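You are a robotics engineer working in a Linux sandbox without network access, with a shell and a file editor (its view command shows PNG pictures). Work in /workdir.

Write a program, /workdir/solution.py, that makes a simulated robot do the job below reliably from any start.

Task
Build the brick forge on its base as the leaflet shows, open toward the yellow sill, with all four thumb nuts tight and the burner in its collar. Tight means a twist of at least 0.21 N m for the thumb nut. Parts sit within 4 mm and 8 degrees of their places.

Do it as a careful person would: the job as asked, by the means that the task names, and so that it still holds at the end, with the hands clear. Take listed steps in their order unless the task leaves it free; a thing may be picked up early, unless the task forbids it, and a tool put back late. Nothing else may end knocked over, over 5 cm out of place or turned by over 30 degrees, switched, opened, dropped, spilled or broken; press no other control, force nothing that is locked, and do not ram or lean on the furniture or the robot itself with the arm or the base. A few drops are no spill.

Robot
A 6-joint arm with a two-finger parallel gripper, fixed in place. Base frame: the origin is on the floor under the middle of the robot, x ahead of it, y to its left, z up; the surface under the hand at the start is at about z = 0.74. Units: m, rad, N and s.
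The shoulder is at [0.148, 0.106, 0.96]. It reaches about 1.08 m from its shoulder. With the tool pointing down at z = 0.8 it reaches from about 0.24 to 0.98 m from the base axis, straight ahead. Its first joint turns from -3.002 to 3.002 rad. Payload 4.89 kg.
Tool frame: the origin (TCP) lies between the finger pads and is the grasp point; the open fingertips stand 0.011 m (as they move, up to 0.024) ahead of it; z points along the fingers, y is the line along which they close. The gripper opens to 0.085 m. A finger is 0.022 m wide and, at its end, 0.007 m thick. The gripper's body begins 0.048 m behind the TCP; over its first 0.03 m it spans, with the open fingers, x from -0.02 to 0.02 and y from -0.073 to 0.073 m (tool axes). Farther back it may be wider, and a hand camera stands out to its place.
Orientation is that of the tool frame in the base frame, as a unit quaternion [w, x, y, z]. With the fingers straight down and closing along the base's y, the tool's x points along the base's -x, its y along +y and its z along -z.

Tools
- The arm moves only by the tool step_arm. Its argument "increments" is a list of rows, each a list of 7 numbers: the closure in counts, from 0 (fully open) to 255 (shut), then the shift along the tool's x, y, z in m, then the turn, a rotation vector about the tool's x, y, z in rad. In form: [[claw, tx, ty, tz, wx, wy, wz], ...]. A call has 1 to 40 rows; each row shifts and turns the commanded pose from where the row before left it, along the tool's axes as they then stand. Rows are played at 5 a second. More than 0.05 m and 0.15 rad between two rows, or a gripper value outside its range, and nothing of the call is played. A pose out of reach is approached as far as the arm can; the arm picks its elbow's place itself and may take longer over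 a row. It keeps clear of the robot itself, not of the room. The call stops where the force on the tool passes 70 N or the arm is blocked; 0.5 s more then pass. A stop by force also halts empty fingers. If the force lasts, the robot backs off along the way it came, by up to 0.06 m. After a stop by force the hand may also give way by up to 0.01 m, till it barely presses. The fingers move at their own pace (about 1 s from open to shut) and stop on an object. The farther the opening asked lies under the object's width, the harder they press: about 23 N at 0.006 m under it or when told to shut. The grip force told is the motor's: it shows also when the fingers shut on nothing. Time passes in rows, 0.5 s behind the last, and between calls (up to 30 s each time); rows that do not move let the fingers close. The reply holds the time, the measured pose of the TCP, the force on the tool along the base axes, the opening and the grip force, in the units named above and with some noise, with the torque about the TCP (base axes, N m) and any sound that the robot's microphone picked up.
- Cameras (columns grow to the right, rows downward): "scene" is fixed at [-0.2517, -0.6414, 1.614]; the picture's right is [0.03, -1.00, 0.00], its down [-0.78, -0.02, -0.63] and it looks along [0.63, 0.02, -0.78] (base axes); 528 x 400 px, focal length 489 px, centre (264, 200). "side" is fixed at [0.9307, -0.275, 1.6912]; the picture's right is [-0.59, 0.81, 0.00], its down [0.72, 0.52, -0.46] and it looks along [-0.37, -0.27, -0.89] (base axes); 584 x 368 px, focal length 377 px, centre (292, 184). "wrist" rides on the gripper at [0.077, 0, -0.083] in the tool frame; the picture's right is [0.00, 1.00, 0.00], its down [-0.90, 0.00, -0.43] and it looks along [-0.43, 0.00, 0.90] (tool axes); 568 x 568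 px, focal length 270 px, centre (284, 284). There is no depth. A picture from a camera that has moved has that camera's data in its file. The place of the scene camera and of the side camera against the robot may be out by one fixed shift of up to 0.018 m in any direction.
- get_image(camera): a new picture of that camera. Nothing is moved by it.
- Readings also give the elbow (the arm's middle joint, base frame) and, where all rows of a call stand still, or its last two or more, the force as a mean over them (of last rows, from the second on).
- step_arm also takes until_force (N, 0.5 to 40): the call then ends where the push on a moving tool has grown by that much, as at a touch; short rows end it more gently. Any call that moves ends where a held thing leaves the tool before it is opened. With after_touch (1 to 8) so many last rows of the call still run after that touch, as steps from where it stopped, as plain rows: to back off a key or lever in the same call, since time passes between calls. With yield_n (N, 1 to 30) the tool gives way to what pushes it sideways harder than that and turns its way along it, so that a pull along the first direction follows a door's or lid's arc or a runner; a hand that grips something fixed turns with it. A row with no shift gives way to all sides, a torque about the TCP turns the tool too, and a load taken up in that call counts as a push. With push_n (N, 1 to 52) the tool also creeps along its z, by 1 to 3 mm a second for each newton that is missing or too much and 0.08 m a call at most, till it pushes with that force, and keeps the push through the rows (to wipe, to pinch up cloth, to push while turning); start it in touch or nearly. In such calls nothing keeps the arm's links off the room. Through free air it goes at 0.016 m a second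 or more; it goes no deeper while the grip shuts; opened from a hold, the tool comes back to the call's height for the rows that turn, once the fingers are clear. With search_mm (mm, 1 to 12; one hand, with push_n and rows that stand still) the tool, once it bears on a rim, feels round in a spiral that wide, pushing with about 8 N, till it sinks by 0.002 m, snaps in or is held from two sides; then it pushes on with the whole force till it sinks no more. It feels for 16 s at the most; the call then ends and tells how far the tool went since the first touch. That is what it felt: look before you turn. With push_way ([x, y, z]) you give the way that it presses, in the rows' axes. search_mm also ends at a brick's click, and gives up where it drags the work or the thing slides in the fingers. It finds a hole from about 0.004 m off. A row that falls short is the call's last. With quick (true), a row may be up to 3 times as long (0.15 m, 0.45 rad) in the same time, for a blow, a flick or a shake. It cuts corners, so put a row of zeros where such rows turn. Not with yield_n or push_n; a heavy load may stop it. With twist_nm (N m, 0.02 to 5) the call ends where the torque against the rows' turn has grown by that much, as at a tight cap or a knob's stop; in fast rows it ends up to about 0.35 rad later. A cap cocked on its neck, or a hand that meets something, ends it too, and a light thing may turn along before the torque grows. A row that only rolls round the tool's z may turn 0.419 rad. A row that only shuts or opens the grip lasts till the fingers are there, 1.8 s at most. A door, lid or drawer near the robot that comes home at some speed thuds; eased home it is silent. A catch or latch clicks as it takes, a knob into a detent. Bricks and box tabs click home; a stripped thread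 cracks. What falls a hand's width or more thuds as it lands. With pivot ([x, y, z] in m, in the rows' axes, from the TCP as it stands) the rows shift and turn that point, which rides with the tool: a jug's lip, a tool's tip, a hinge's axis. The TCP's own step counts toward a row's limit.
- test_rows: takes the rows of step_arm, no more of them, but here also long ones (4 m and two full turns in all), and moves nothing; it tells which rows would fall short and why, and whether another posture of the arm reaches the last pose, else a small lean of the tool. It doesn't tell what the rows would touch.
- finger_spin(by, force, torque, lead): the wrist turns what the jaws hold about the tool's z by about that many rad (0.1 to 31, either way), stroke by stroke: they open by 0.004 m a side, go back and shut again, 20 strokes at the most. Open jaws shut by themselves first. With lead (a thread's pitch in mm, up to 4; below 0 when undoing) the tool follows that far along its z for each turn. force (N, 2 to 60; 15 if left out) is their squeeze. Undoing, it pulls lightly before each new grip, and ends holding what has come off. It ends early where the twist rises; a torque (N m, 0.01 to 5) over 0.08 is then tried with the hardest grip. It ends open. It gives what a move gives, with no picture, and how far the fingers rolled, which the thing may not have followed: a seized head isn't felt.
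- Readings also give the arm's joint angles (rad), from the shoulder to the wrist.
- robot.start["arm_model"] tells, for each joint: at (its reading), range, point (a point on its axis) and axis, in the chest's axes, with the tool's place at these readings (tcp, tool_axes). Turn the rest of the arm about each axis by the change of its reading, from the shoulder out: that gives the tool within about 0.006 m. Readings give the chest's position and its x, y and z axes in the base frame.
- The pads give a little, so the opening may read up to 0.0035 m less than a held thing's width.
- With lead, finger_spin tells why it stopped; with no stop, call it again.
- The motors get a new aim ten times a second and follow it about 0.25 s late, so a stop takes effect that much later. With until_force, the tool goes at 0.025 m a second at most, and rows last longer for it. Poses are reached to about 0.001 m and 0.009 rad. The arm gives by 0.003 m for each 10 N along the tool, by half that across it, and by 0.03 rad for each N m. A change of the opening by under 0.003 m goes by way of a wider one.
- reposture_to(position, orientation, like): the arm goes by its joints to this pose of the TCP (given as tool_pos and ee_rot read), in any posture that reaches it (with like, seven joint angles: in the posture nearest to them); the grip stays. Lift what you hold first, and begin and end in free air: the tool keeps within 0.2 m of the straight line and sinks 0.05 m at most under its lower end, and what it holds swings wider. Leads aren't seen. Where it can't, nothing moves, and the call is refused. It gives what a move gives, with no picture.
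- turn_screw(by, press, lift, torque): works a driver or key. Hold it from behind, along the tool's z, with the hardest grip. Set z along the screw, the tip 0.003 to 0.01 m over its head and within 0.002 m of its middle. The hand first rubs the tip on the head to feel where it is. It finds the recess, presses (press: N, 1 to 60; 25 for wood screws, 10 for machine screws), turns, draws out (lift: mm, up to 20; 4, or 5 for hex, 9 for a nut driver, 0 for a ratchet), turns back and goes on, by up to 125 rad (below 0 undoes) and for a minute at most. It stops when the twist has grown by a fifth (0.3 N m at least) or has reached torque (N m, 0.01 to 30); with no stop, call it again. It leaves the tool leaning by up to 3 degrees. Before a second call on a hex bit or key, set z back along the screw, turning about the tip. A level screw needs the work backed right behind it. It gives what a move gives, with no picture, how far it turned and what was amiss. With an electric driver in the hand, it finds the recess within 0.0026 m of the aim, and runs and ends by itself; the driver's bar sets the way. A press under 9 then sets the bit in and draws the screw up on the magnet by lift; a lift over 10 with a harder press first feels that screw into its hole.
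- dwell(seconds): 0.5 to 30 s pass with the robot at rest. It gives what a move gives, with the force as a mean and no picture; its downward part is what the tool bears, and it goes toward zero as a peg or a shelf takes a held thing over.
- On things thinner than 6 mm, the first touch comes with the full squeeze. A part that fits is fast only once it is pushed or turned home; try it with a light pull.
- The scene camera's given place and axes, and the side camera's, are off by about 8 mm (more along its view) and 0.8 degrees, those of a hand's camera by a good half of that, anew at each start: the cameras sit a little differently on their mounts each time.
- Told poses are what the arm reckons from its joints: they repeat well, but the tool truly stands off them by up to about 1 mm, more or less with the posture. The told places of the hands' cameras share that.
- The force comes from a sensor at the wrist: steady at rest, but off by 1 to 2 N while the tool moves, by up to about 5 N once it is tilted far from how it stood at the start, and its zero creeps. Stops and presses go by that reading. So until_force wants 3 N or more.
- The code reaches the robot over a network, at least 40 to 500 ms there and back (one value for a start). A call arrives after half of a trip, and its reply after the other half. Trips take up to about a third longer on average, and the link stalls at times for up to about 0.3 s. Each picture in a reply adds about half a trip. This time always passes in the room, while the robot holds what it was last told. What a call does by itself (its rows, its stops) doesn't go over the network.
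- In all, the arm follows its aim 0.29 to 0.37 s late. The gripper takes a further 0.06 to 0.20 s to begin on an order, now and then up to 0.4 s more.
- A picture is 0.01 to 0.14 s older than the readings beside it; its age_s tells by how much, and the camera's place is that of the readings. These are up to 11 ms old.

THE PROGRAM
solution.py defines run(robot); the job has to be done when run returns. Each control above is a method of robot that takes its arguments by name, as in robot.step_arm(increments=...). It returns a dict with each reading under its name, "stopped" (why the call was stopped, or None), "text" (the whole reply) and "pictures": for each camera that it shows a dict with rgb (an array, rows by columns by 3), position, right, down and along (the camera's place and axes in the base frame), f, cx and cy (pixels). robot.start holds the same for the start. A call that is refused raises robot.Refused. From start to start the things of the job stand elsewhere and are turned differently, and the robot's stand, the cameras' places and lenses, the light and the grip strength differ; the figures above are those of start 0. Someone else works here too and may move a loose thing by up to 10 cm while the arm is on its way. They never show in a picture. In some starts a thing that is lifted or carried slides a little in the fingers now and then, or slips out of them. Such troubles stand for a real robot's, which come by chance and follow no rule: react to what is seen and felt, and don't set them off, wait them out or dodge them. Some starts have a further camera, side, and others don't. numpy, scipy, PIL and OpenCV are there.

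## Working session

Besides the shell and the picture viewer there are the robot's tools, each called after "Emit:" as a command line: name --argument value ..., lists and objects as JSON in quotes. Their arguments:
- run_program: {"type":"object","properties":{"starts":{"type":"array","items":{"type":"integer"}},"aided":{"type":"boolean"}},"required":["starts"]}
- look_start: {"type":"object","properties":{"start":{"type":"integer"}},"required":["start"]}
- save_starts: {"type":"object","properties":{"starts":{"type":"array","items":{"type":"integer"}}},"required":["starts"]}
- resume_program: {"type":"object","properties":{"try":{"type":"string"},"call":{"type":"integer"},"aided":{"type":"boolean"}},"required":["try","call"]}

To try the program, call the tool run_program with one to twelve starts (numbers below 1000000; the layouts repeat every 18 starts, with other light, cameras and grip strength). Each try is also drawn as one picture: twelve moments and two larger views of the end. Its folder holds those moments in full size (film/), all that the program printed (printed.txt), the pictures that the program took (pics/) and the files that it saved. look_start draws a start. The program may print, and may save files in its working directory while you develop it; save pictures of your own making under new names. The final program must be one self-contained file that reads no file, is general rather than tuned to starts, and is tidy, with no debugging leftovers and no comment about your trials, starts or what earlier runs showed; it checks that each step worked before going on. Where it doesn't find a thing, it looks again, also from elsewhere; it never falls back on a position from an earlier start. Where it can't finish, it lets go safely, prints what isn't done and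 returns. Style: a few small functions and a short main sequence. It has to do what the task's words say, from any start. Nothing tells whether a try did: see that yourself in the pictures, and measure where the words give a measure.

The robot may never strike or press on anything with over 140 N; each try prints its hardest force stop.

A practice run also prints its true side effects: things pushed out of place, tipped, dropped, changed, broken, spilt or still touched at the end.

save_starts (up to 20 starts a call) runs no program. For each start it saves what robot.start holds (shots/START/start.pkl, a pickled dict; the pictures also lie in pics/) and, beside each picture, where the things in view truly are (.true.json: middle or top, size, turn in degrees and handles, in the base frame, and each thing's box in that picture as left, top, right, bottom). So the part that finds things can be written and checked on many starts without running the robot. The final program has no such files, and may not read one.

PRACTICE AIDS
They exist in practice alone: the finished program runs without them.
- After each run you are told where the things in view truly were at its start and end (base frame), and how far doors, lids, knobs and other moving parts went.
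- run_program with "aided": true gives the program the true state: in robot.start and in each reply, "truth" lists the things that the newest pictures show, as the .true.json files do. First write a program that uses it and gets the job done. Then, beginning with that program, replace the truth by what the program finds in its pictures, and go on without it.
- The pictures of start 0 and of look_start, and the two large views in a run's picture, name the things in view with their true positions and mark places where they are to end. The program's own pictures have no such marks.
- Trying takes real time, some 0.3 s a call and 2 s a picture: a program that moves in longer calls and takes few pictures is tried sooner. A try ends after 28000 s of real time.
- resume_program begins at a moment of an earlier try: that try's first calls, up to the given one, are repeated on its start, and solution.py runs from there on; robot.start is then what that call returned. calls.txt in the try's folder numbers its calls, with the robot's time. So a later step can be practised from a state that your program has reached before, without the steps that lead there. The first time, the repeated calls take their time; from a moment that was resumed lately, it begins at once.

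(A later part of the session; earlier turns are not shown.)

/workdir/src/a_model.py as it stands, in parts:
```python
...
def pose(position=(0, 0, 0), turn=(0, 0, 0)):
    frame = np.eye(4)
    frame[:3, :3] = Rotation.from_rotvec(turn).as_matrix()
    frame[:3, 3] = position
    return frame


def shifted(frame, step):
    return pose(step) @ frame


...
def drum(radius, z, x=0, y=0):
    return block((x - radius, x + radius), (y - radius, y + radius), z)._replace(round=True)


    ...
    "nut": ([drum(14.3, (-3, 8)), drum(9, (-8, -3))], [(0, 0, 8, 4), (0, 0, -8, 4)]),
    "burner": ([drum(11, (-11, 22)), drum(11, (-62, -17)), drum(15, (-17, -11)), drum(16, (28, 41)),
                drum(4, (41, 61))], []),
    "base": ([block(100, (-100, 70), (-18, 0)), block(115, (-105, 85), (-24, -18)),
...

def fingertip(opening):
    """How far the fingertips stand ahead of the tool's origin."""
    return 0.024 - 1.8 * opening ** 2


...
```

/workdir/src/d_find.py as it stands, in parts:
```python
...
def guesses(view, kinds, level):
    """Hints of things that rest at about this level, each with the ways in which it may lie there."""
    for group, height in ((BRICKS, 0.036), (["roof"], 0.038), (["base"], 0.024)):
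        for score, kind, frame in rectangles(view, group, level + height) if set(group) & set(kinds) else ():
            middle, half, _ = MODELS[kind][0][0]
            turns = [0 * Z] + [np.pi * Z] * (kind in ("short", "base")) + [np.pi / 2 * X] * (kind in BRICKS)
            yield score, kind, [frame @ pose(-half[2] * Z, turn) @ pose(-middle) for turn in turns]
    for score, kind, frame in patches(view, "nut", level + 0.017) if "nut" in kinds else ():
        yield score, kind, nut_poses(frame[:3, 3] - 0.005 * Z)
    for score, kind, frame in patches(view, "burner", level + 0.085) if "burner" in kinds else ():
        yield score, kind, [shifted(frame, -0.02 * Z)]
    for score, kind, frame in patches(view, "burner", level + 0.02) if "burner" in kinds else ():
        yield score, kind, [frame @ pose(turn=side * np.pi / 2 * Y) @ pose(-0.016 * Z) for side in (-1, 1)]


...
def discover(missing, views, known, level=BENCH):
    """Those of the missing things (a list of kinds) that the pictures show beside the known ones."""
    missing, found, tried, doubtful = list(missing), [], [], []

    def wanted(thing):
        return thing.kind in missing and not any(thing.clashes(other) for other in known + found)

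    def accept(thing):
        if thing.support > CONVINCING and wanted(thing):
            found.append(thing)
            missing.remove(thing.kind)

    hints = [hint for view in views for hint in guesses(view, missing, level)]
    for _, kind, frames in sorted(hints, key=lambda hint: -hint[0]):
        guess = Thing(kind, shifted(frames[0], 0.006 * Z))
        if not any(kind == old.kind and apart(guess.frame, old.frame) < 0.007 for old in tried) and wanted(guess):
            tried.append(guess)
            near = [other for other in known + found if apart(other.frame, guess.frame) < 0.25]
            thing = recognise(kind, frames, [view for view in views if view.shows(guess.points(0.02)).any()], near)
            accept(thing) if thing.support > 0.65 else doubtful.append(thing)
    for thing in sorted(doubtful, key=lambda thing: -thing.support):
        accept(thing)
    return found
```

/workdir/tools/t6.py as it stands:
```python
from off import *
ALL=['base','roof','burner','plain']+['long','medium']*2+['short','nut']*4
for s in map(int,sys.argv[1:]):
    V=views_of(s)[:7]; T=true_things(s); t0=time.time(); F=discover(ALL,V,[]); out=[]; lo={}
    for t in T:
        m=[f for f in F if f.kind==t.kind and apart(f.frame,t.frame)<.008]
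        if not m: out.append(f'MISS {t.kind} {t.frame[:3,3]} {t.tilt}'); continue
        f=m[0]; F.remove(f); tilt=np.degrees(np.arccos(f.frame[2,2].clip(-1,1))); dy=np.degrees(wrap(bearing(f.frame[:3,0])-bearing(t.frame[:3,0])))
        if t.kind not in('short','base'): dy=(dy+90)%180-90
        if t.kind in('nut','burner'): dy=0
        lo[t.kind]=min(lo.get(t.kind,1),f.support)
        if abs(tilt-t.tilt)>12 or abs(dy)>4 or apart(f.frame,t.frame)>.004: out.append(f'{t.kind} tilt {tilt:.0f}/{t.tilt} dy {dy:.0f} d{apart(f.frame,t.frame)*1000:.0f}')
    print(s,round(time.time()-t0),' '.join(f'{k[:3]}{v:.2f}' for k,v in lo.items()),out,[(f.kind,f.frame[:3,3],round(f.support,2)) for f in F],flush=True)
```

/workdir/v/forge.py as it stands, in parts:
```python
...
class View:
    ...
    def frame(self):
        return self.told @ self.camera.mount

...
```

View /workdir/v/a.png

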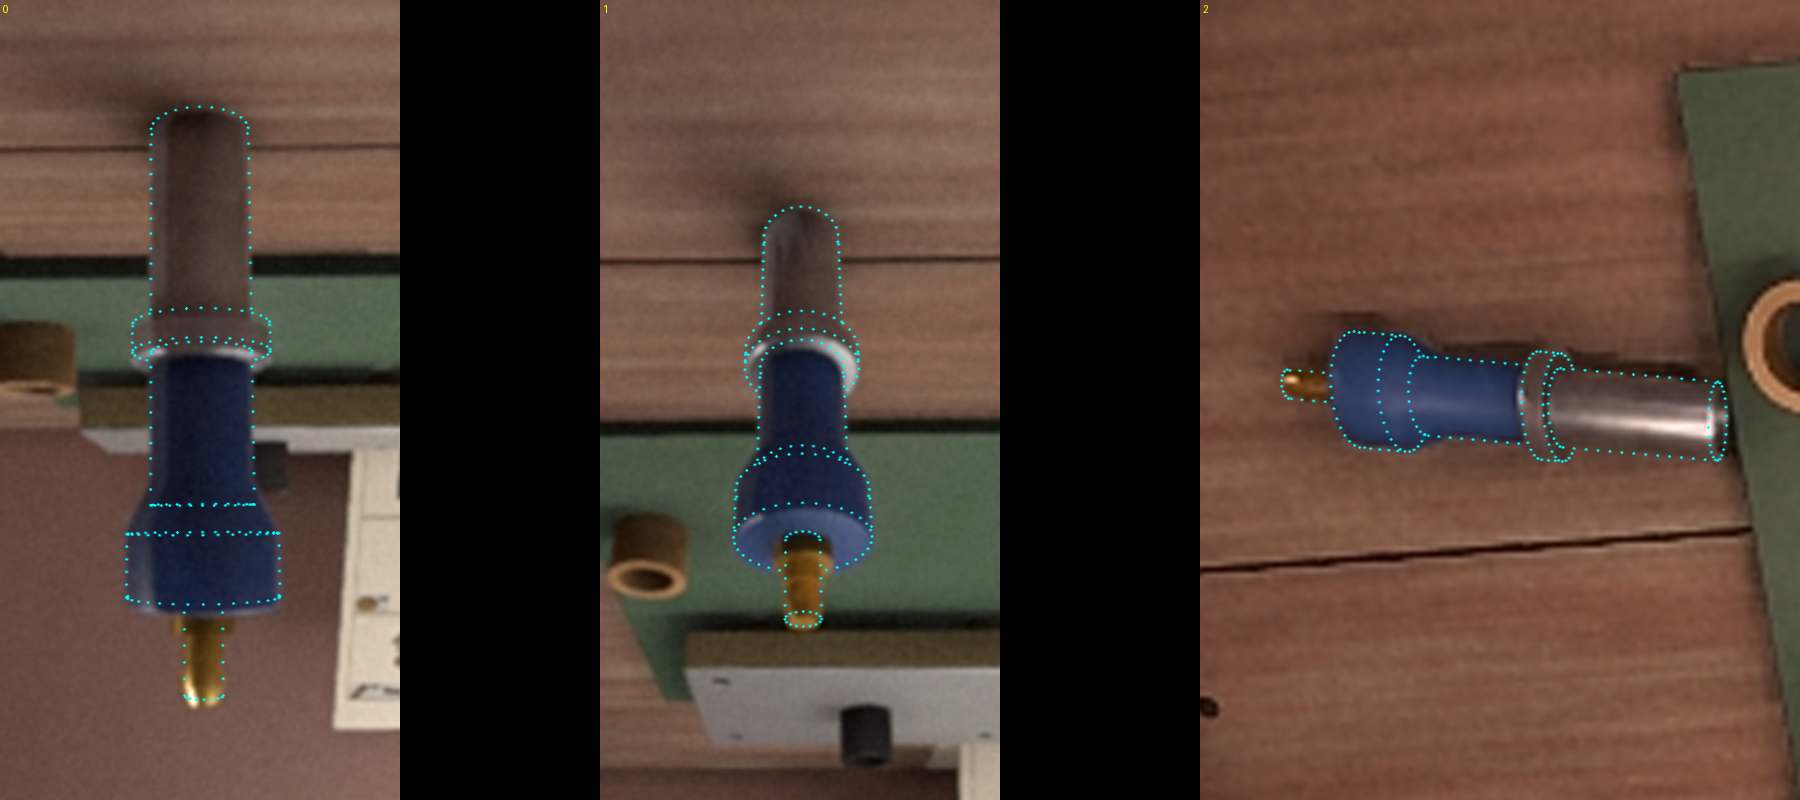

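```bash
cd /workdir && python3 - <<'EOF'
s=open('src/a_model.py').read()
s=s.replace('''[drum(11, (-11, 22)), drum(11, (-62, -17)), drum(15, (-17, -11)), drum(16, (28, 41)),
                drum(4, (41, 61))], []),''','''[drum(16, (27, 42)), drum(11, (-61.5, 30)), drum(15, (-16.5, -10.5)), drum(4, (40, 61.5))], []),''')
a=s.index('TINTS ='); b=s.index('def fingertip')
s=s[:a]+'''TINTS = {"long": (-.10, .14, .16), "medium": (0, .15, .16), "short": (-.15, 0, .16), "plain": (.07, .03, .16),
         "roof": (-.20, -.13, .2), "base": (-.07, .22, .2), "nut": (-.02, .4, .4), "burner": (-.33, -.45, .4)}


'''+s[b:]
open('src/a_model.py','w').write(s)
s=open('src/d_find.py').read()
s=s.replace("pose(-0.016 * Z) for side","pose(-0.02 * Z) for side").replace("yield score, kind, [shifted(frame, -0.02 * Z)]","yield score, kind, [shifted(frame, -0.022 * Z)]").replace("level + 0.085","level + 0.088").replace("> 0.65 else","> 0.72 else")
open('src/d_find.py','w').write(s)
s=open('tools/t6.py').read()
s=s.replace("F=discover(ALL,V,[]);","F=discover(ALL,V,[]); t1=time.time(); X_=discover(list(set(ALL)),V,F); F+=X_;").replace("round(time.time()-t0)","round(t1-t0)").replace("(f.kind,f.frame[:3,3],round(f.support,2))","f'{f.kind} {np.round(f.frame[:3,3],2)} {f.support:.2f}'")
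open('tools/t6.py','w').write(s)
EOF
cd tools; export OMP_NUM_THREADS=1 OPENBLAS_NUM_THREADS=1; (python3 t6.py 0 1 2 3 4 7 > ../v/o1 2>&1 & python3 t6.py 10 12 14 17 8 > ../v/o2 2>&1; wait; cat ../v/o1 ../v/o2)
```

```text
0 27 bas0.78 lon0.95 sho0.90 med0.95 pla0.82 roo0.95 bur0.59 nut0.71 [] ['medium [ 0.85 -0.01  0.77] 0.65', 'nut [ 0.66 -0.78  0.76] 0.44']
1 25 bas0.73 lon0.95 sho0.83 med0.91 pla0.83 roo0.92 bur0.63 nut0.66 ['nut tilt 18/0 dy 0 d3'] ['medium [ 0.85 -0.06  0.76] 0.48', 'nut [ 0.6  -0.83  0.76] 0.44', 'plain [ 0.41 -0.8   0.77] 0.40']
2 27 bas0.76 lon0.97 sho0.91 med0.92 pla0.85 roo0.95 bur0.59 nut0.67 [] ['nut [ 0.57 -0.79  0.76] 0.48', 'plain [ 0.55 -0.59  0.75] 0.42']
3 31 bas0.75 lon0.93 sho0.84 med0.90 pla0.74 roo0.92 bur0.48 nut0.69 [] ['medium [0.46 0.64 0.77] 0.67', 'nut [ 0.87 -0.04  0.76] 0.49']
4 16 bas0.73 lon0.87 sho0.86 med0.88 pla0.85 roo0.89 bur0.51 nut0.81 ['burner tilt 2/0 dy 0 d4'] ['medium [0.78 0.06 0.77] 0.57', 'long [ 0.72 -0.36  0.76] 0.51']
7 32 bas0.64 lon0.86 sho0.89 med0.71 pla0.86 roo0.94 bur0.66 nut0.70 [] ['nut [ 0.68 -0.75  0.76] 0.50', 'medium [ 0.92 -0.01  0.77] 0.48']
10 23 bas0.68 lon0.90 sho0.84 med0.83 pla0.85 roo0.92 bur0.63 nut0.84 [] ['medium [0.85 0.06 0.77] 0.56', 'short [ 0.59 -0.77  0.75] 0.48', 'plain [-0.06 -0.8   0.76] 0.47', 'nut [1.12 0.01 0.75] 0.41']
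12 17 bas0.77 lon0.93 sho0.81 med0.93 pla0.87 roo0.87 bur0.66 nut0.74 [] ['medium [ 0.85 -0.01  0.76] 0.60', 'plain [ 0.51 -0.78  0.74] 0.49', 'nut [ 0.17 -0.88  0.76] 0.49', 'short [ 0.55 -0.86  0.77] 0.47', 'burner [ 1.2  -0.48  0.76] 0.44']
14 14 bas0.78 lon0.94 sho0.89 med0.94 pla0.88 roo0.95 bur0.57 nut0.81 [] ['medium [0.93 0.07 0.78] 0.67', 'plain [ 0.41 -0.66  0.77] 0.48', 'nut [ 0.6  -0.69  0.76] 0.43', 'burner [ 1.13 -0.37  0.76] 0.43', 'short [ 0.48 -0.84  0.77] 0.41']
17 38 bas0.71 lon0.84 sho0.83 med0.85 pla0.71 roo0.92 bur0.46 nut0.74 [] ['medium [0.46 0.65 0.77] 0.58', 'short [ 0.88 -0.26  0.77] 0.52', 'nut [ 0.87 -0.07  0.76] 0.49', 'plain [ 0.77 -0.14  0.74] 0.43']
8 30 bas0.69 lon0.87 sho0.79 med0.84 pla0.83 roo0.89 bur0.51 nut0.74 [] ['long [0.49 0.72 0.74] 0.48', 'short [ 0.82 -0.04  0.75] 0.44']
```

```bash
cd /workdir; ls -la . src tools runs; wc -l src/*.py tools/*.py
```

```text
.:
total 68
drwxr-xr-x  9 agent agent  4096 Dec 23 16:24 .
drwxr-xr-x 22 root  root   4096 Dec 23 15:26 ..
drwxr-xr-x  2 agent agent  4096 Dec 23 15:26 pics
drwxr-xr-x 32 agent agent  4096 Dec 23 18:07 runs
drwxr-xr-x 20 agent agent  4096 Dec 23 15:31 shots
-rw-r--r--  1 agent agent 26905 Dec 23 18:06 solution.py
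drwxr-xr-x  2 agent agent  4096 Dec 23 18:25 src
drwxr-xr-x  3 agent agent  4096 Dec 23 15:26 start0
drwxr-xr-x  2 agent agent  4096 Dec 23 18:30 tools
drwxr-xr-x  2 agent agent  4096 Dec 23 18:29 v

runs:
total 128
drwxr-xr-x 32 agent agent 4096 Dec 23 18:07 .
drwxr-xr-x  9 agent agent 4096 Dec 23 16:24 ..
drwxr-xr-x  3 agent agent 4096 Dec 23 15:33 002_start8
drwxr-xr-x  4 agent agent 4096 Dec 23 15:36 003_start8
drwxr-xr-x  4 agent agent 4096 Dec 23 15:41 004_start8
drwxr-xr-x  4 agent agent 4096 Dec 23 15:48 005_start8
drwxr-xr-x  4 agent agent 4096 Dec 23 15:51 006_start0
drwxr-xr-x  4 agent agent 4096 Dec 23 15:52 006_start1
drwxr-xr-x  4 agent agent 4096 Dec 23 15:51 006_start2
drwxr-xr-x  4 agent agent 4096 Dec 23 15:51 006_start3
drwxr-xr-x  4 agent agent 4096 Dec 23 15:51 006_start4
drwxr-xr-x  4 agent agent 4096 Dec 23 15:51 006_start5
drwxr-xr-x  4 agent agent 4096 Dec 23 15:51 006_start6
drwxr-xr-x  4 agent agent 4096 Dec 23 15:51 006_start7
drwxr-xr-x  4 agent agent 4096 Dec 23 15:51 006_start8
drwxr-xr-x  4 agent agent 4096 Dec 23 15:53 007_start10
drwxr-xr-x  4 agent agent 4096 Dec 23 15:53 007_start11
drwxr-xr-x  4 agent agent 4096 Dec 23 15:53 007_start12
drwxr-xr-x  4 agent agent 4096 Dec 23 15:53 007_start13
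drwxr-xr-x  4 agent agent 4096 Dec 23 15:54 007_start14
drwxr-xr-x  4 agent agent 4096 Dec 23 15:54 007_start15
drwxr-xr-x  4 agent agent 4096 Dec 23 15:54 007_start16
drwxr-xr-x  4 agent agent 4096 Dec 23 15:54 007_start17
drwxr-xr-x  4 agent agent 4096 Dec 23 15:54 007_start9
drwxr-xr-x  4 agent agent 4096 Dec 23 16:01 008_start8
drwxr-xr-x  4 agent agent 4096 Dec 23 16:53 009_start8
drwxr-xr-x  4 agent agent 4096 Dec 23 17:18 010_start8
drwxr-xr-x  3 agent agent 4096 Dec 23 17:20 011_start8
drwxr-xr-x  4 agent agent 4096 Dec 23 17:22 012_start8
drwxr-xr-x  4 agent agent 4096 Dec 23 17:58 013_start3
drwxr-xr-x  4 agent agent 4096 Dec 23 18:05 013_start5
drwxr-xr-x  4 agent agent 4096 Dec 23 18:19 014_start3

src:
total 40
drwxr-xr-x 2 agent agent 4096 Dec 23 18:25 .
drwxr-xr-x 9 agent agent 4096 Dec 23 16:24 ..
-rw-r--r-- 1 agent agent 7771 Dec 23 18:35 a_model.py
-rw-r--r-- 1 agent agent 7997 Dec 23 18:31 b_vision.py
-rw-r--r-- 1 agent agent 3837 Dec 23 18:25 c_arm.py
-rw-r--r-- 1 agent agent 5901 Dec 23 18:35 d_find.py
-rw-r--r-- 1 agent agent 3981 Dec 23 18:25 e_plan.py

tools:
total 104
drwxr-xr-x 2 agent agent 4096 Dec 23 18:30 .
drwxr-xr-x 9 agent agent 4096 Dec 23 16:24 ..
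-rw-r--r-- 1 agent agent 2405 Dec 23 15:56 cal.py
-rw-r--r-- 1 agent agent 1162 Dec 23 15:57 colors.py
-rw-r--r-- 1 agent agent  626 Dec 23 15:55 data.py
-rw-r--r-- 1 agent agent 6139 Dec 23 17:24 exp1.py
-rw-r--r-- 1 agent agent  996 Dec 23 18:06 exp2.py
-rw-r--r-- 1 agent agent  613 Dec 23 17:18 exp3.py
-rw-r--r-- 1 agent agent 1843 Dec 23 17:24 expbase.py
-rw-r--r-- 1 agent agent  757 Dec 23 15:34 geo.py
-rw-r--r-- 1 agent agent 2608 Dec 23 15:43 lib0.py
-rw-r--r-- 1 agent agent  759 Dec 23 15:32 mont.py
-rw-r--r-- 1 agent agent 1190 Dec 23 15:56 mosaic.py
-rw-r--r-- 1 agent agent 1781 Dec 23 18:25 off.py
-rwxr-xr-x 1 agent agent  189 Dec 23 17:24 show.sh
-rw-r--r-- 1 agent agent  571 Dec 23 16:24 t1.py
-rw-r--r-- 1 agent agent  661 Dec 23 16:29 t2.py
-rw-r--r-- 1 agent agent 1317 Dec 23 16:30 t3.py
-rw-r--r-- 1 agent agent  550 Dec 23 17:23 t4.py
-rw-r--r-- 1 agent agent  756 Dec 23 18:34 t5.py
-rw-r--r-- 1 agent agent 1082 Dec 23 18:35 t6.py
-rw-r--r-- 1 agent agent  852 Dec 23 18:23 t7.py
-rw-r--r-- 1 agent agent  244 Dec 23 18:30 t8.py
-rw-r--r-- 1 agent agent  701 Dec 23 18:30 t9.py
-rw-r--r-- 1 agent agent  330 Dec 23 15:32 truth.py
  200 src/a_model.py
  150 src/b_vision.py
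   93 src/c_arm.py
  101 src/d_find.py
   85 src/e_plan.py
   44 tools/cal.py
   22 tools/colors.py
   13 tools/data.py
   85 tools/exp1.py
   18 tools/exp2.py
   13 tools/exp3.py
   34 tools/expbase.py
   15 tools/geo.py
   49 tools/lib0.py
   14 tools/mont.py
   21 tools/mosaic.py
   29 tools/off.py
   11 tools/t1.py
   14 tools/t2.py
   23 tools/t3.py
    9 tools/t4.py
   12 tools/t5.py
   13 tools/t6.py
   14 tools/t7.py
    6 tools/t8.py
    8 tools/t9.py
    7 tools/truth.py
 1103 total
```

```bash
cd /workdir; cat src/a_model.py src/b_vision.py
```

```text
"""Builds the brick forge: three courses of bricks, the roof, four thumb nuts and the burner.

The wrist camera is calibrated on the bench, and every part is found by fitting its edges to the
pictures.  Each part is looked at before it is picked, again in the hand, and again in its place.
"""
import functools
import itertools
from collections import namedtuple

import cv2
import numpy as np
from scipy import ndimage
from scipy.optimize import least_squares
from scipy.spatial.transform import Rotation

X, Y, Z = np.eye(3)


# ---------------------------------------------------------------- geometry

def pose(position=(0, 0, 0), turn=(0, 0, 0)):
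    frame = np.eye(4)
    frame[:3, :3] = Rotation.from_rotvec(turn).as_matrix()
    frame[:3, 3] = position
    return frame


def shifted(frame, step):
    return pose(step) @ frame


def carry(frame, points):
    return points @ frame[:3, :3].T + frame[:3, 3]


def turn_of(frame):
    return Rotation.from_matrix(frame[:3, :3]).as_rotvec()


def unit(vector):
    return vector / (np.linalg.norm(vector, axis=-1, keepdims=True) + 1e-12)


def heading(angle):
    return np.array([np.cos(angle), np.sin(angle), 0])


def bearing(vector):
    return np.arctan2(vector[1], vector[0])


def wrap(angle):
    return (angle + np.pi) % (2 * np.pi) - np.pi


def swing(start, end):
    """The shortest turn that takes one direction to another."""
    axis = np.cross(start, end)
    return unit(axis) * np.arctan2(np.linalg.norm(axis), start @ end)


def apart(a, b):
    return np.linalg.norm(a[:3, 3] - b[:3, 3])


inv = np.linalg.inv

# ---------------------------------------------------------------- the things

Solid = namedtuple("Solid", "middle half round")


def block(x, y, z):
    """A box from its spans in mm; a single number is a span to both sides."""
    spans = np.array([(-s, s) if np.isscalar(s) else s for s in (x, y, z)]) / 1000
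    return Solid(spans.mean(1), abs(spans[:, 1] - spans[:, 0]) / 2, False)


def drum(radius, z, x=0, y=0):
    return block((x - radius, x + radius), (y - radius, y + radius), z)._replace(round=True)


def brick(length, *holes):
    return [block(length / 2, 18, 16)], [(x, 0, z, 5) for x in holes for z in (-16, 16)]


RODS = [(x, y) for y in (52, -52) for x in (-82, 82)]
BENCH, FLOOR, ROD_TOP = 0.74, 0.764, 0.892

# Solids and the rims of holes (x, y, z, radius in mm).  The base has its sill toward -y.
MODELS = {
    "long": brick(200, -82, 82),
    "medium": brick(140, -52, 52),
    "short": brick(103, 33.5),
    "plain": brick(125),
    "roof": ([block(100, 70, 11), drum(16, (11, 41))], [(x, y, 11, 5) for x, y in RODS] + [(0, 0, 41, 12)]),
    "nut": ([drum(14.3, (-3, 8)), drum(9, (-8, -3))], [(0, 0, 8, 4), (0, 0, -8, 4)]),
    "burner": ([drum(16, (27, 42)), drum(11, (-61.5, 30)), drum(15, (-16.5, -10.5)), drum(4, (40, 61.5))], []),
    "base": ([block(100, (-100, 70), (-18, 0)), block(115, (-105, 85), (-24, -18)),
              block(60, (-105, -100), (-18, 0))] + [drum(4, (0, 128), x, y) for x, y in RODS], []),
}
BRICKS = ("long", "medium", "short", "plain")

# The first solid's log colour ratios (red / green, green / blue) less the bench's, and their spread.
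TINTS = {"long": (-.10, .14, .16), "medium": (0, .15, .16), "short": (-.15, 0, .16), "plain": (.07, .03, .16),
         "roof": (-.20, -.13, .2), "base": (-.07, .22, .2), "nut": (-.02, .4, .4), "burner": (-.33, -.45, .4)}


def fingertip(opening):
    """How far the fingertips stand ahead of the tool's origin."""
    return 0.024 - 1.8 * opening ** 2


def hand_solids(opening):
    gap, tip = opening * 500, fingertip(opening) * 1000
    finger = [(11, 0, 8, tip - 20, tip), (12, 0, 13, tip - 40, tip - 20), (19, 0, 34, -48, tip - 40)]
    return [block(x, (side * (gap + inner), side * (gap + outer)), (back, front))
            for x, inner, outer, back, front in finger for side in (-1, 1)] + [
        block(8, 60 + gap * 0.32, (-60, -48)), block(20, 60 + gap * 0.32, (-100, -57)), drum(40, (-200, -100)),
        block((-56, -28), 19, (-130, -83)), block((68, 98), 20, (-115, -84)), block((56, 68), 20, (-115, -91))]


def grid(*spans):
    return np.stack(np.meshgrid(*spans, indexing="ij"), -1).reshape(-1, len(spans))


def skin(solids, step):
    """Points on the solids' surfaces, about one step apart."""
    out = []
    for middle, half, is_round in solids:
        spans = [np.linspace(-1, 1, int(2 * h / step) + 2) for h in half]
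        points = np.vstack([grid(*[(-1, 1) if j == i else spans[j] for j in range(3)]) for i in range(3)])
        if is_round:
            points[:, :2] = unit(points[:, :2]) * abs(points[:, :2]).max(1, keepdims=True)
        out.append(middle + points * half)
    return np.vstack(out)


def hidden(solids, frame, eye, points):
    """Whether the way from each point to the eye leads through one of the solids."""
    to_local = inv(frame)
    points = carry(to_local, points)
    way = carry(to_local, eye) - points + 1e-9
    out = np.zeros(len(points), bool)
    for middle, half, is_round in solids:
        p, half = points - middle, half - 0.0003
        first, last = np.sort([(-half - p) / way, (half - p) / way], axis=0)
        if is_round:
            a, b = (way[:, :2] ** 2).sum(1), (p * way)[:, :2].sum(1)
            root = np.sqrt(np.maximum(b * b - a * ((p[:, :2] ** 2).sum(1) - half[0] ** 2), 0))
            first[:, :2], last[:, :2] = ((-b - root) / a)[:, None], ((-b + root) / a)[:, None]
        out |= first.max(1).clip(min=0) < last.min(1).clip(max=1)
    return out


def edges(kind, eye):
    """Points along a thing's edges and outline for this eye, with the edges' directions."""
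    def line(middle, axis, half):
        steps = np.linspace(-1, 1, int(half / 0.002) + 3)[1:-1, None]
        return np.hstack([middle + steps * half * axis, np.tile(axis, (len(steps), 1))])

    def circle(middle, radius):
        spokes = np.array([heading(a) for a in np.linspace(0, 2 * np.pi, int(radius * 1500) + 10, False)])
        return np.hstack([middle + radius * spokes, np.cross(Z, spokes)])

    solids, holes = MODELS[kind]
    out = [circle(np.array(hole[:3]) / 1000, hole[3] / 1000) for hole in holes]
    for middle, half, is_round in solids:
        if is_round:
            toward = eye - middle
            spread = np.arccos(min(1, half[0] / np.hypot(*toward[:2])))
            out += [circle(middle + side * half[2] * Z, half[0]) for side in (-1, 1)]
            out += [line(middle + half[0] * heading(bearing(toward) + side * spread), Z, half[2]) for side in (-1, 1)]
        else:
            for i, axis in enumerate(np.eye(3)):
                for corner in grid(*[(0,) if j == i else (-1, 1) for j in range(3)]):
                    toward = eye - middle - corner * half
                    # Faces that are seen edge-on show no edges of their own.
                    breadths = corner * toward * 2 * half.prod() / half[i] / half / (toward @ toward)
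                    if breadths.max() > 0.01:
                        out.append(line(middle + corner * half, axis, half[i]))
    return np.hsplit(np.vstack(out), 2)


def inside(solids, points, margin):
    return any((abs(points - middle) < half + margin).all(1).any() for middle, half, _ in solids)


class Thing:
    def __init__(self, kind, frame, support=0.0):
        self.kind, self.frame, self.support = kind, frame, support
        self.solids, self.holes = MODELS[kind]

    def points(self, step):
        return carry(self.frame, skin(self.solids, step))

    def clashes(self, other):
        gap = apart(self.frame, other.frame)
        return gap < 0.015 or gap < 0.3 and any(inside(a.solids, carry(inv(a.frame), b.points(0.008)), -0.004)
                                                for a, b in ((self, other), (other, self)))

# ---------------------------------------------------------------- seeing

class Camera:
    """How the wrist camera truly sits against its told place, and how it shows the bench's wood."""
    mount, wood = np.eye(4), np.zeros(3, "f4")


class View:
    """A picture of the wrist camera, with the camera's place and the hand that is in the way."""

    def __init__(self, picture, tool, opening, camera):
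        self.rgb, self.f = picture["rgb"], picture["f"]
        self.centre = np.array([picture["cx"], picture["cy"]]) - 0.5
        self.told = pose(picture["position"])
        self.told[:3, :3] = np.column_stack([picture[axis] for axis in ("right", "down", "along")])
        self.tool, self.opening, self.camera = tool, opening, camera
        smooth = cv2.GaussianBlur(self.rgb.astype("f4"), (0, 0), 0.7)
        self.shade = smooth @ np.array([[.33, 1.5, 0], [.34, -1.5, 1.2], [.33, 0, -1.2]], "f4")
        self.logs = np.log(smooth + 4) @ np.array([[1, 0, 0], [-1, 1, 1], [0, -1, 0]], "f4")

    @property
    def frame(self):
        return self.told @ self.camera.mount

    @property
    def eye(self):
        return self.frame[:3, 3]

    def project(self, points):
        local = carry(inv(self.frame), points)
        return self.centre + self.f * local[..., :2] / local[..., 2:].clip(min=1e-3)

    def rays(self, pixels):
        return unit(np.c_[(pixels - self.centre) / self.f, np.ones(len(pixels))] @ self.frame[:3, :3].T)

    def on_plane(self, pixels, height):
        rays = self.rays(pixels)
        return self.eye + rays * ((height - self.eye[2]) / rays[:, 2:].clip(max=-1e-3))

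    def shows(self, points, others=()):
        pixels = self.project(points)
        free = ((pixels > 3) & (pixels < np.array(self.rgb.shape[1::-1]) - 4)).all(1)
        hand = [s._replace(half=s.half + 0.0015) for s in hand_solids(self.opening)[:8]]
        free &= ~hidden(hand, self.tool, self.eye, points)
        for other in others:
            free &= ~hidden(other.solids, other.frame, self.eye, points)
        return free

    def tint(self, pixels):
        return sample(self.logs, pixels) - self.camera.wood


def sample(image, pixels):
    rows = np.asarray(pixels, "f4").reshape(len(pixels), -1, 2)
    values = cv2.remap(image, rows, None, cv2.INTER_LINEAR, borderMode=cv2.BORDER_REPLICATE)
    return values.reshape(pixels.shape[:-1] + image.shape[2:])


def calibrate(camera, views):
    """Finds the wood's colour, and the camera's place from spots that several pictures show."""
    logs = np.vstack([view.logs[::4, ::4].reshape(-1, 3) for view in views])
    camera.wood = np.median(logs[(logs[:, 0] > 0.12) & (logs[:, 0] > logs[:, 1]) & (logs[:, 2] > 3.3)], axis=0)
    sift, spots = cv2.SIFT_create(1500, contrastThreshold=0.008), []
    for view in views:
        keys, codes = sift.detectAndCompute(cv2.cvtColor(view.rgb, cv2.COLOR_RGB2GRAY), None)
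        pixels = np.array([key.pt for key in keys]) - 0.25
        free = view.shows(view.eye + 0.3 * view.rays(pixels))
        spots.append((np.c_[(pixels - view.centre) / view.f, np.ones(len(pixels))][free], codes[free]))
    pairs = [(i, j, spots[i][0][best.queryIdx], spots[j][0][best.trainIdx])
             for i, j in itertools.combinations(range(len(views)), 2)
             for best, second in cv2.BFMatcher().knnMatch(spots[i][1], spots[j][1], k=2)
             if best.distance < 0.75 * second.distance]
    first, second, ray_a, ray_b = map(np.array, zip(*pairs))

    def misses(mount):
        frames = np.array([view.told for view in views]) @ pose(mount[:3], mount[3:])
        a = unit(np.einsum("nij,nj->ni", frames[first, :3, :3], ray_a))
        b = unit(np.einsum("nij,nj->ni", frames[second, :3, :3], ray_b))
        line = frames[second, :3, 3] - frames[first, :3, 3]
        scale = np.sqrt((np.cross(a, line) ** 2 + np.cross(b, line) ** 2).sum(1))
        return np.r_[views[0].f * (line * np.cross(a, b)).sum(1) / scale, mount / 0.01]

    mount = np.zeros(6)
    for tolerance in (3, 1, 0.3):
        mount = least_squares(misses, mount, loss="cauchy", f_scale=tolerance, x_scale=0.001).x
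    camera.mount = pose(mount[:3], mount[3:])


def edge_misses(thing, view, reach, others):
    """For the visible edge points: the way across to the picture's edge (pixels), how clear
    that edge is (0 to 1), and how a small move of the thing would shift them."""
    points, ways = edges(thing.kind, carry(inv(thing.frame), view.eye))
    points, ways = carry(thing.frame, points), ways @ thing.frame[:3, :3].T
    free = view.shows(points, [thing, *others])
    if not free.any():
        return np.zeros((0, 8))
    points, ways = points[free], ways[free]
    pixels = view.project(points)
    along = unit(view.project(points + 1e-4 * ways) - pixels)
    across = along[:, ::-1] * (1, -1)
    steps = np.arange(-reach - 1, reach + 1.1, 0.5)
    probes = pixels[:, None] + steps[:, None] * across[:, None]
    profile = sum(sample(view.shade, probes + side * along[:, None]) for side in (-1.3, 0, 1.3)) / 3
    slope = np.linalg.norm(profile[:, 2:] - profile[:, :-2], axis=2) / (profile[..., 0].mean(1)[:, None] + 15)
    left, mid, right = slope[:, :-2], slope[:, 1:-1], slope[:, 2:]
    clear = ((mid - 0.015) / 0.05).clip(0, 1) * ((mid >= left) & (mid > right))
    best = np.arange(len(points)), (clear * mid ** 0.5 * np.exp(-1.5 * (steps[2:-2] / reach) ** 2)).argmax(1)
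    miss = steps[2:-2][best[1]] + 0.25 * ((right - left) / (2 * mid - left - right).clip(min=1e-6))[best].clip(-1, 1)
    gain = np.column_stack([((view.project(points + 1e-4 * axis) - pixels) * across).sum(1) for axis in (X, Y, Z)])
    return np.column_stack([miss, clear[best], 1e4 * gain, 1e4 * np.cross(points - thing.frame[:3, 3], gain)])


def fit(thing, views, slack, others=(), reaches=(10, 7, 5, 3, 2, 2)):
    """The thing, moved so that its edges lie on those in the pictures.  slack tells how far it
    may be off along and about its own axes; its support is the share of edges that were met."""
    start, thing = thing.frame, Thing(thing.kind, thing.frame.copy())
    axes = np.kron(np.eye(2), start[:3, :3])
    firmness = axes / np.square(slack) @ axes.T
    for reach in reaches:
        found = np.vstack([edge_misses(thing, view, reach, others) for view in views])
        miss, clear, gain = found[:, 0], found[:, 1], found[:, 2:]
        gone = np.r_[thing.frame[:3, 3] - start[:3, 3], turn_of(thing.frame @ inv(start))]
        step = np.zeros(6)
        for _ in range(5):
            weighted = gain.T * clear / (1 + ((miss - gain @ step) / (0.25 * reach)) ** 2)
            step = np.linalg.solve(weighted @ gain + firmness, weighted @ miss - firmness @ gone)
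        thing.frame[:3, :3] = pose(turn=step[3:])[:3, :3] @ thing.frame[:3, :3]
        thing.frame[:3, 3] += step[:3]
        thing.support = (clear * (abs(miss - gain @ step) < 0.9)).sum() / max(len(miss), 30)
    return thing


def likeness(thing, views, others):
    """How well the pictures bear out a thing's colour and the dark of its holes (0 to 1)."""
    face = carry(thing.frame, skin(thing.solids[:1], 0.006))
    tints = np.vstack([view.tint(view.project(face))[view.shows(face, [thing, *others])] for view in views])
    if len(tints) < 10:
        return 0.0
    *colour, spread = TINTS[thing.kind]
    dark = []
    for view, (x, y, z, radius) in itertools.product(views, thing.holes):
        spots = carry(thing.frame, ((x, y, z) + radius * grid((0, -1.7, 1.7), (0, -1.7, 1.7), [0])) / 1000)
        facing = np.sign(z) * thing.frame[:3, 2] @ unit(view.eye - spots[0])
        if facing > 0.6 and view.shows(spots, [thing, *others]).all():
            light = view.tint(view.project(spots))[:, 2]
            dark.append(light[0] < np.median(light) - 0.25)
    lit = tints[tints[:, 2] >= np.percentile(tints[:, 2], 0 if thing.solids[0].round else 65), :2]
    alike = np.exp(-((np.median(lit, axis=0) - colour) ** 2).sum() / spread ** 2)
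    return alike * (0.6 + 0.4 * np.mean(dark) if dark else 0.9)
```

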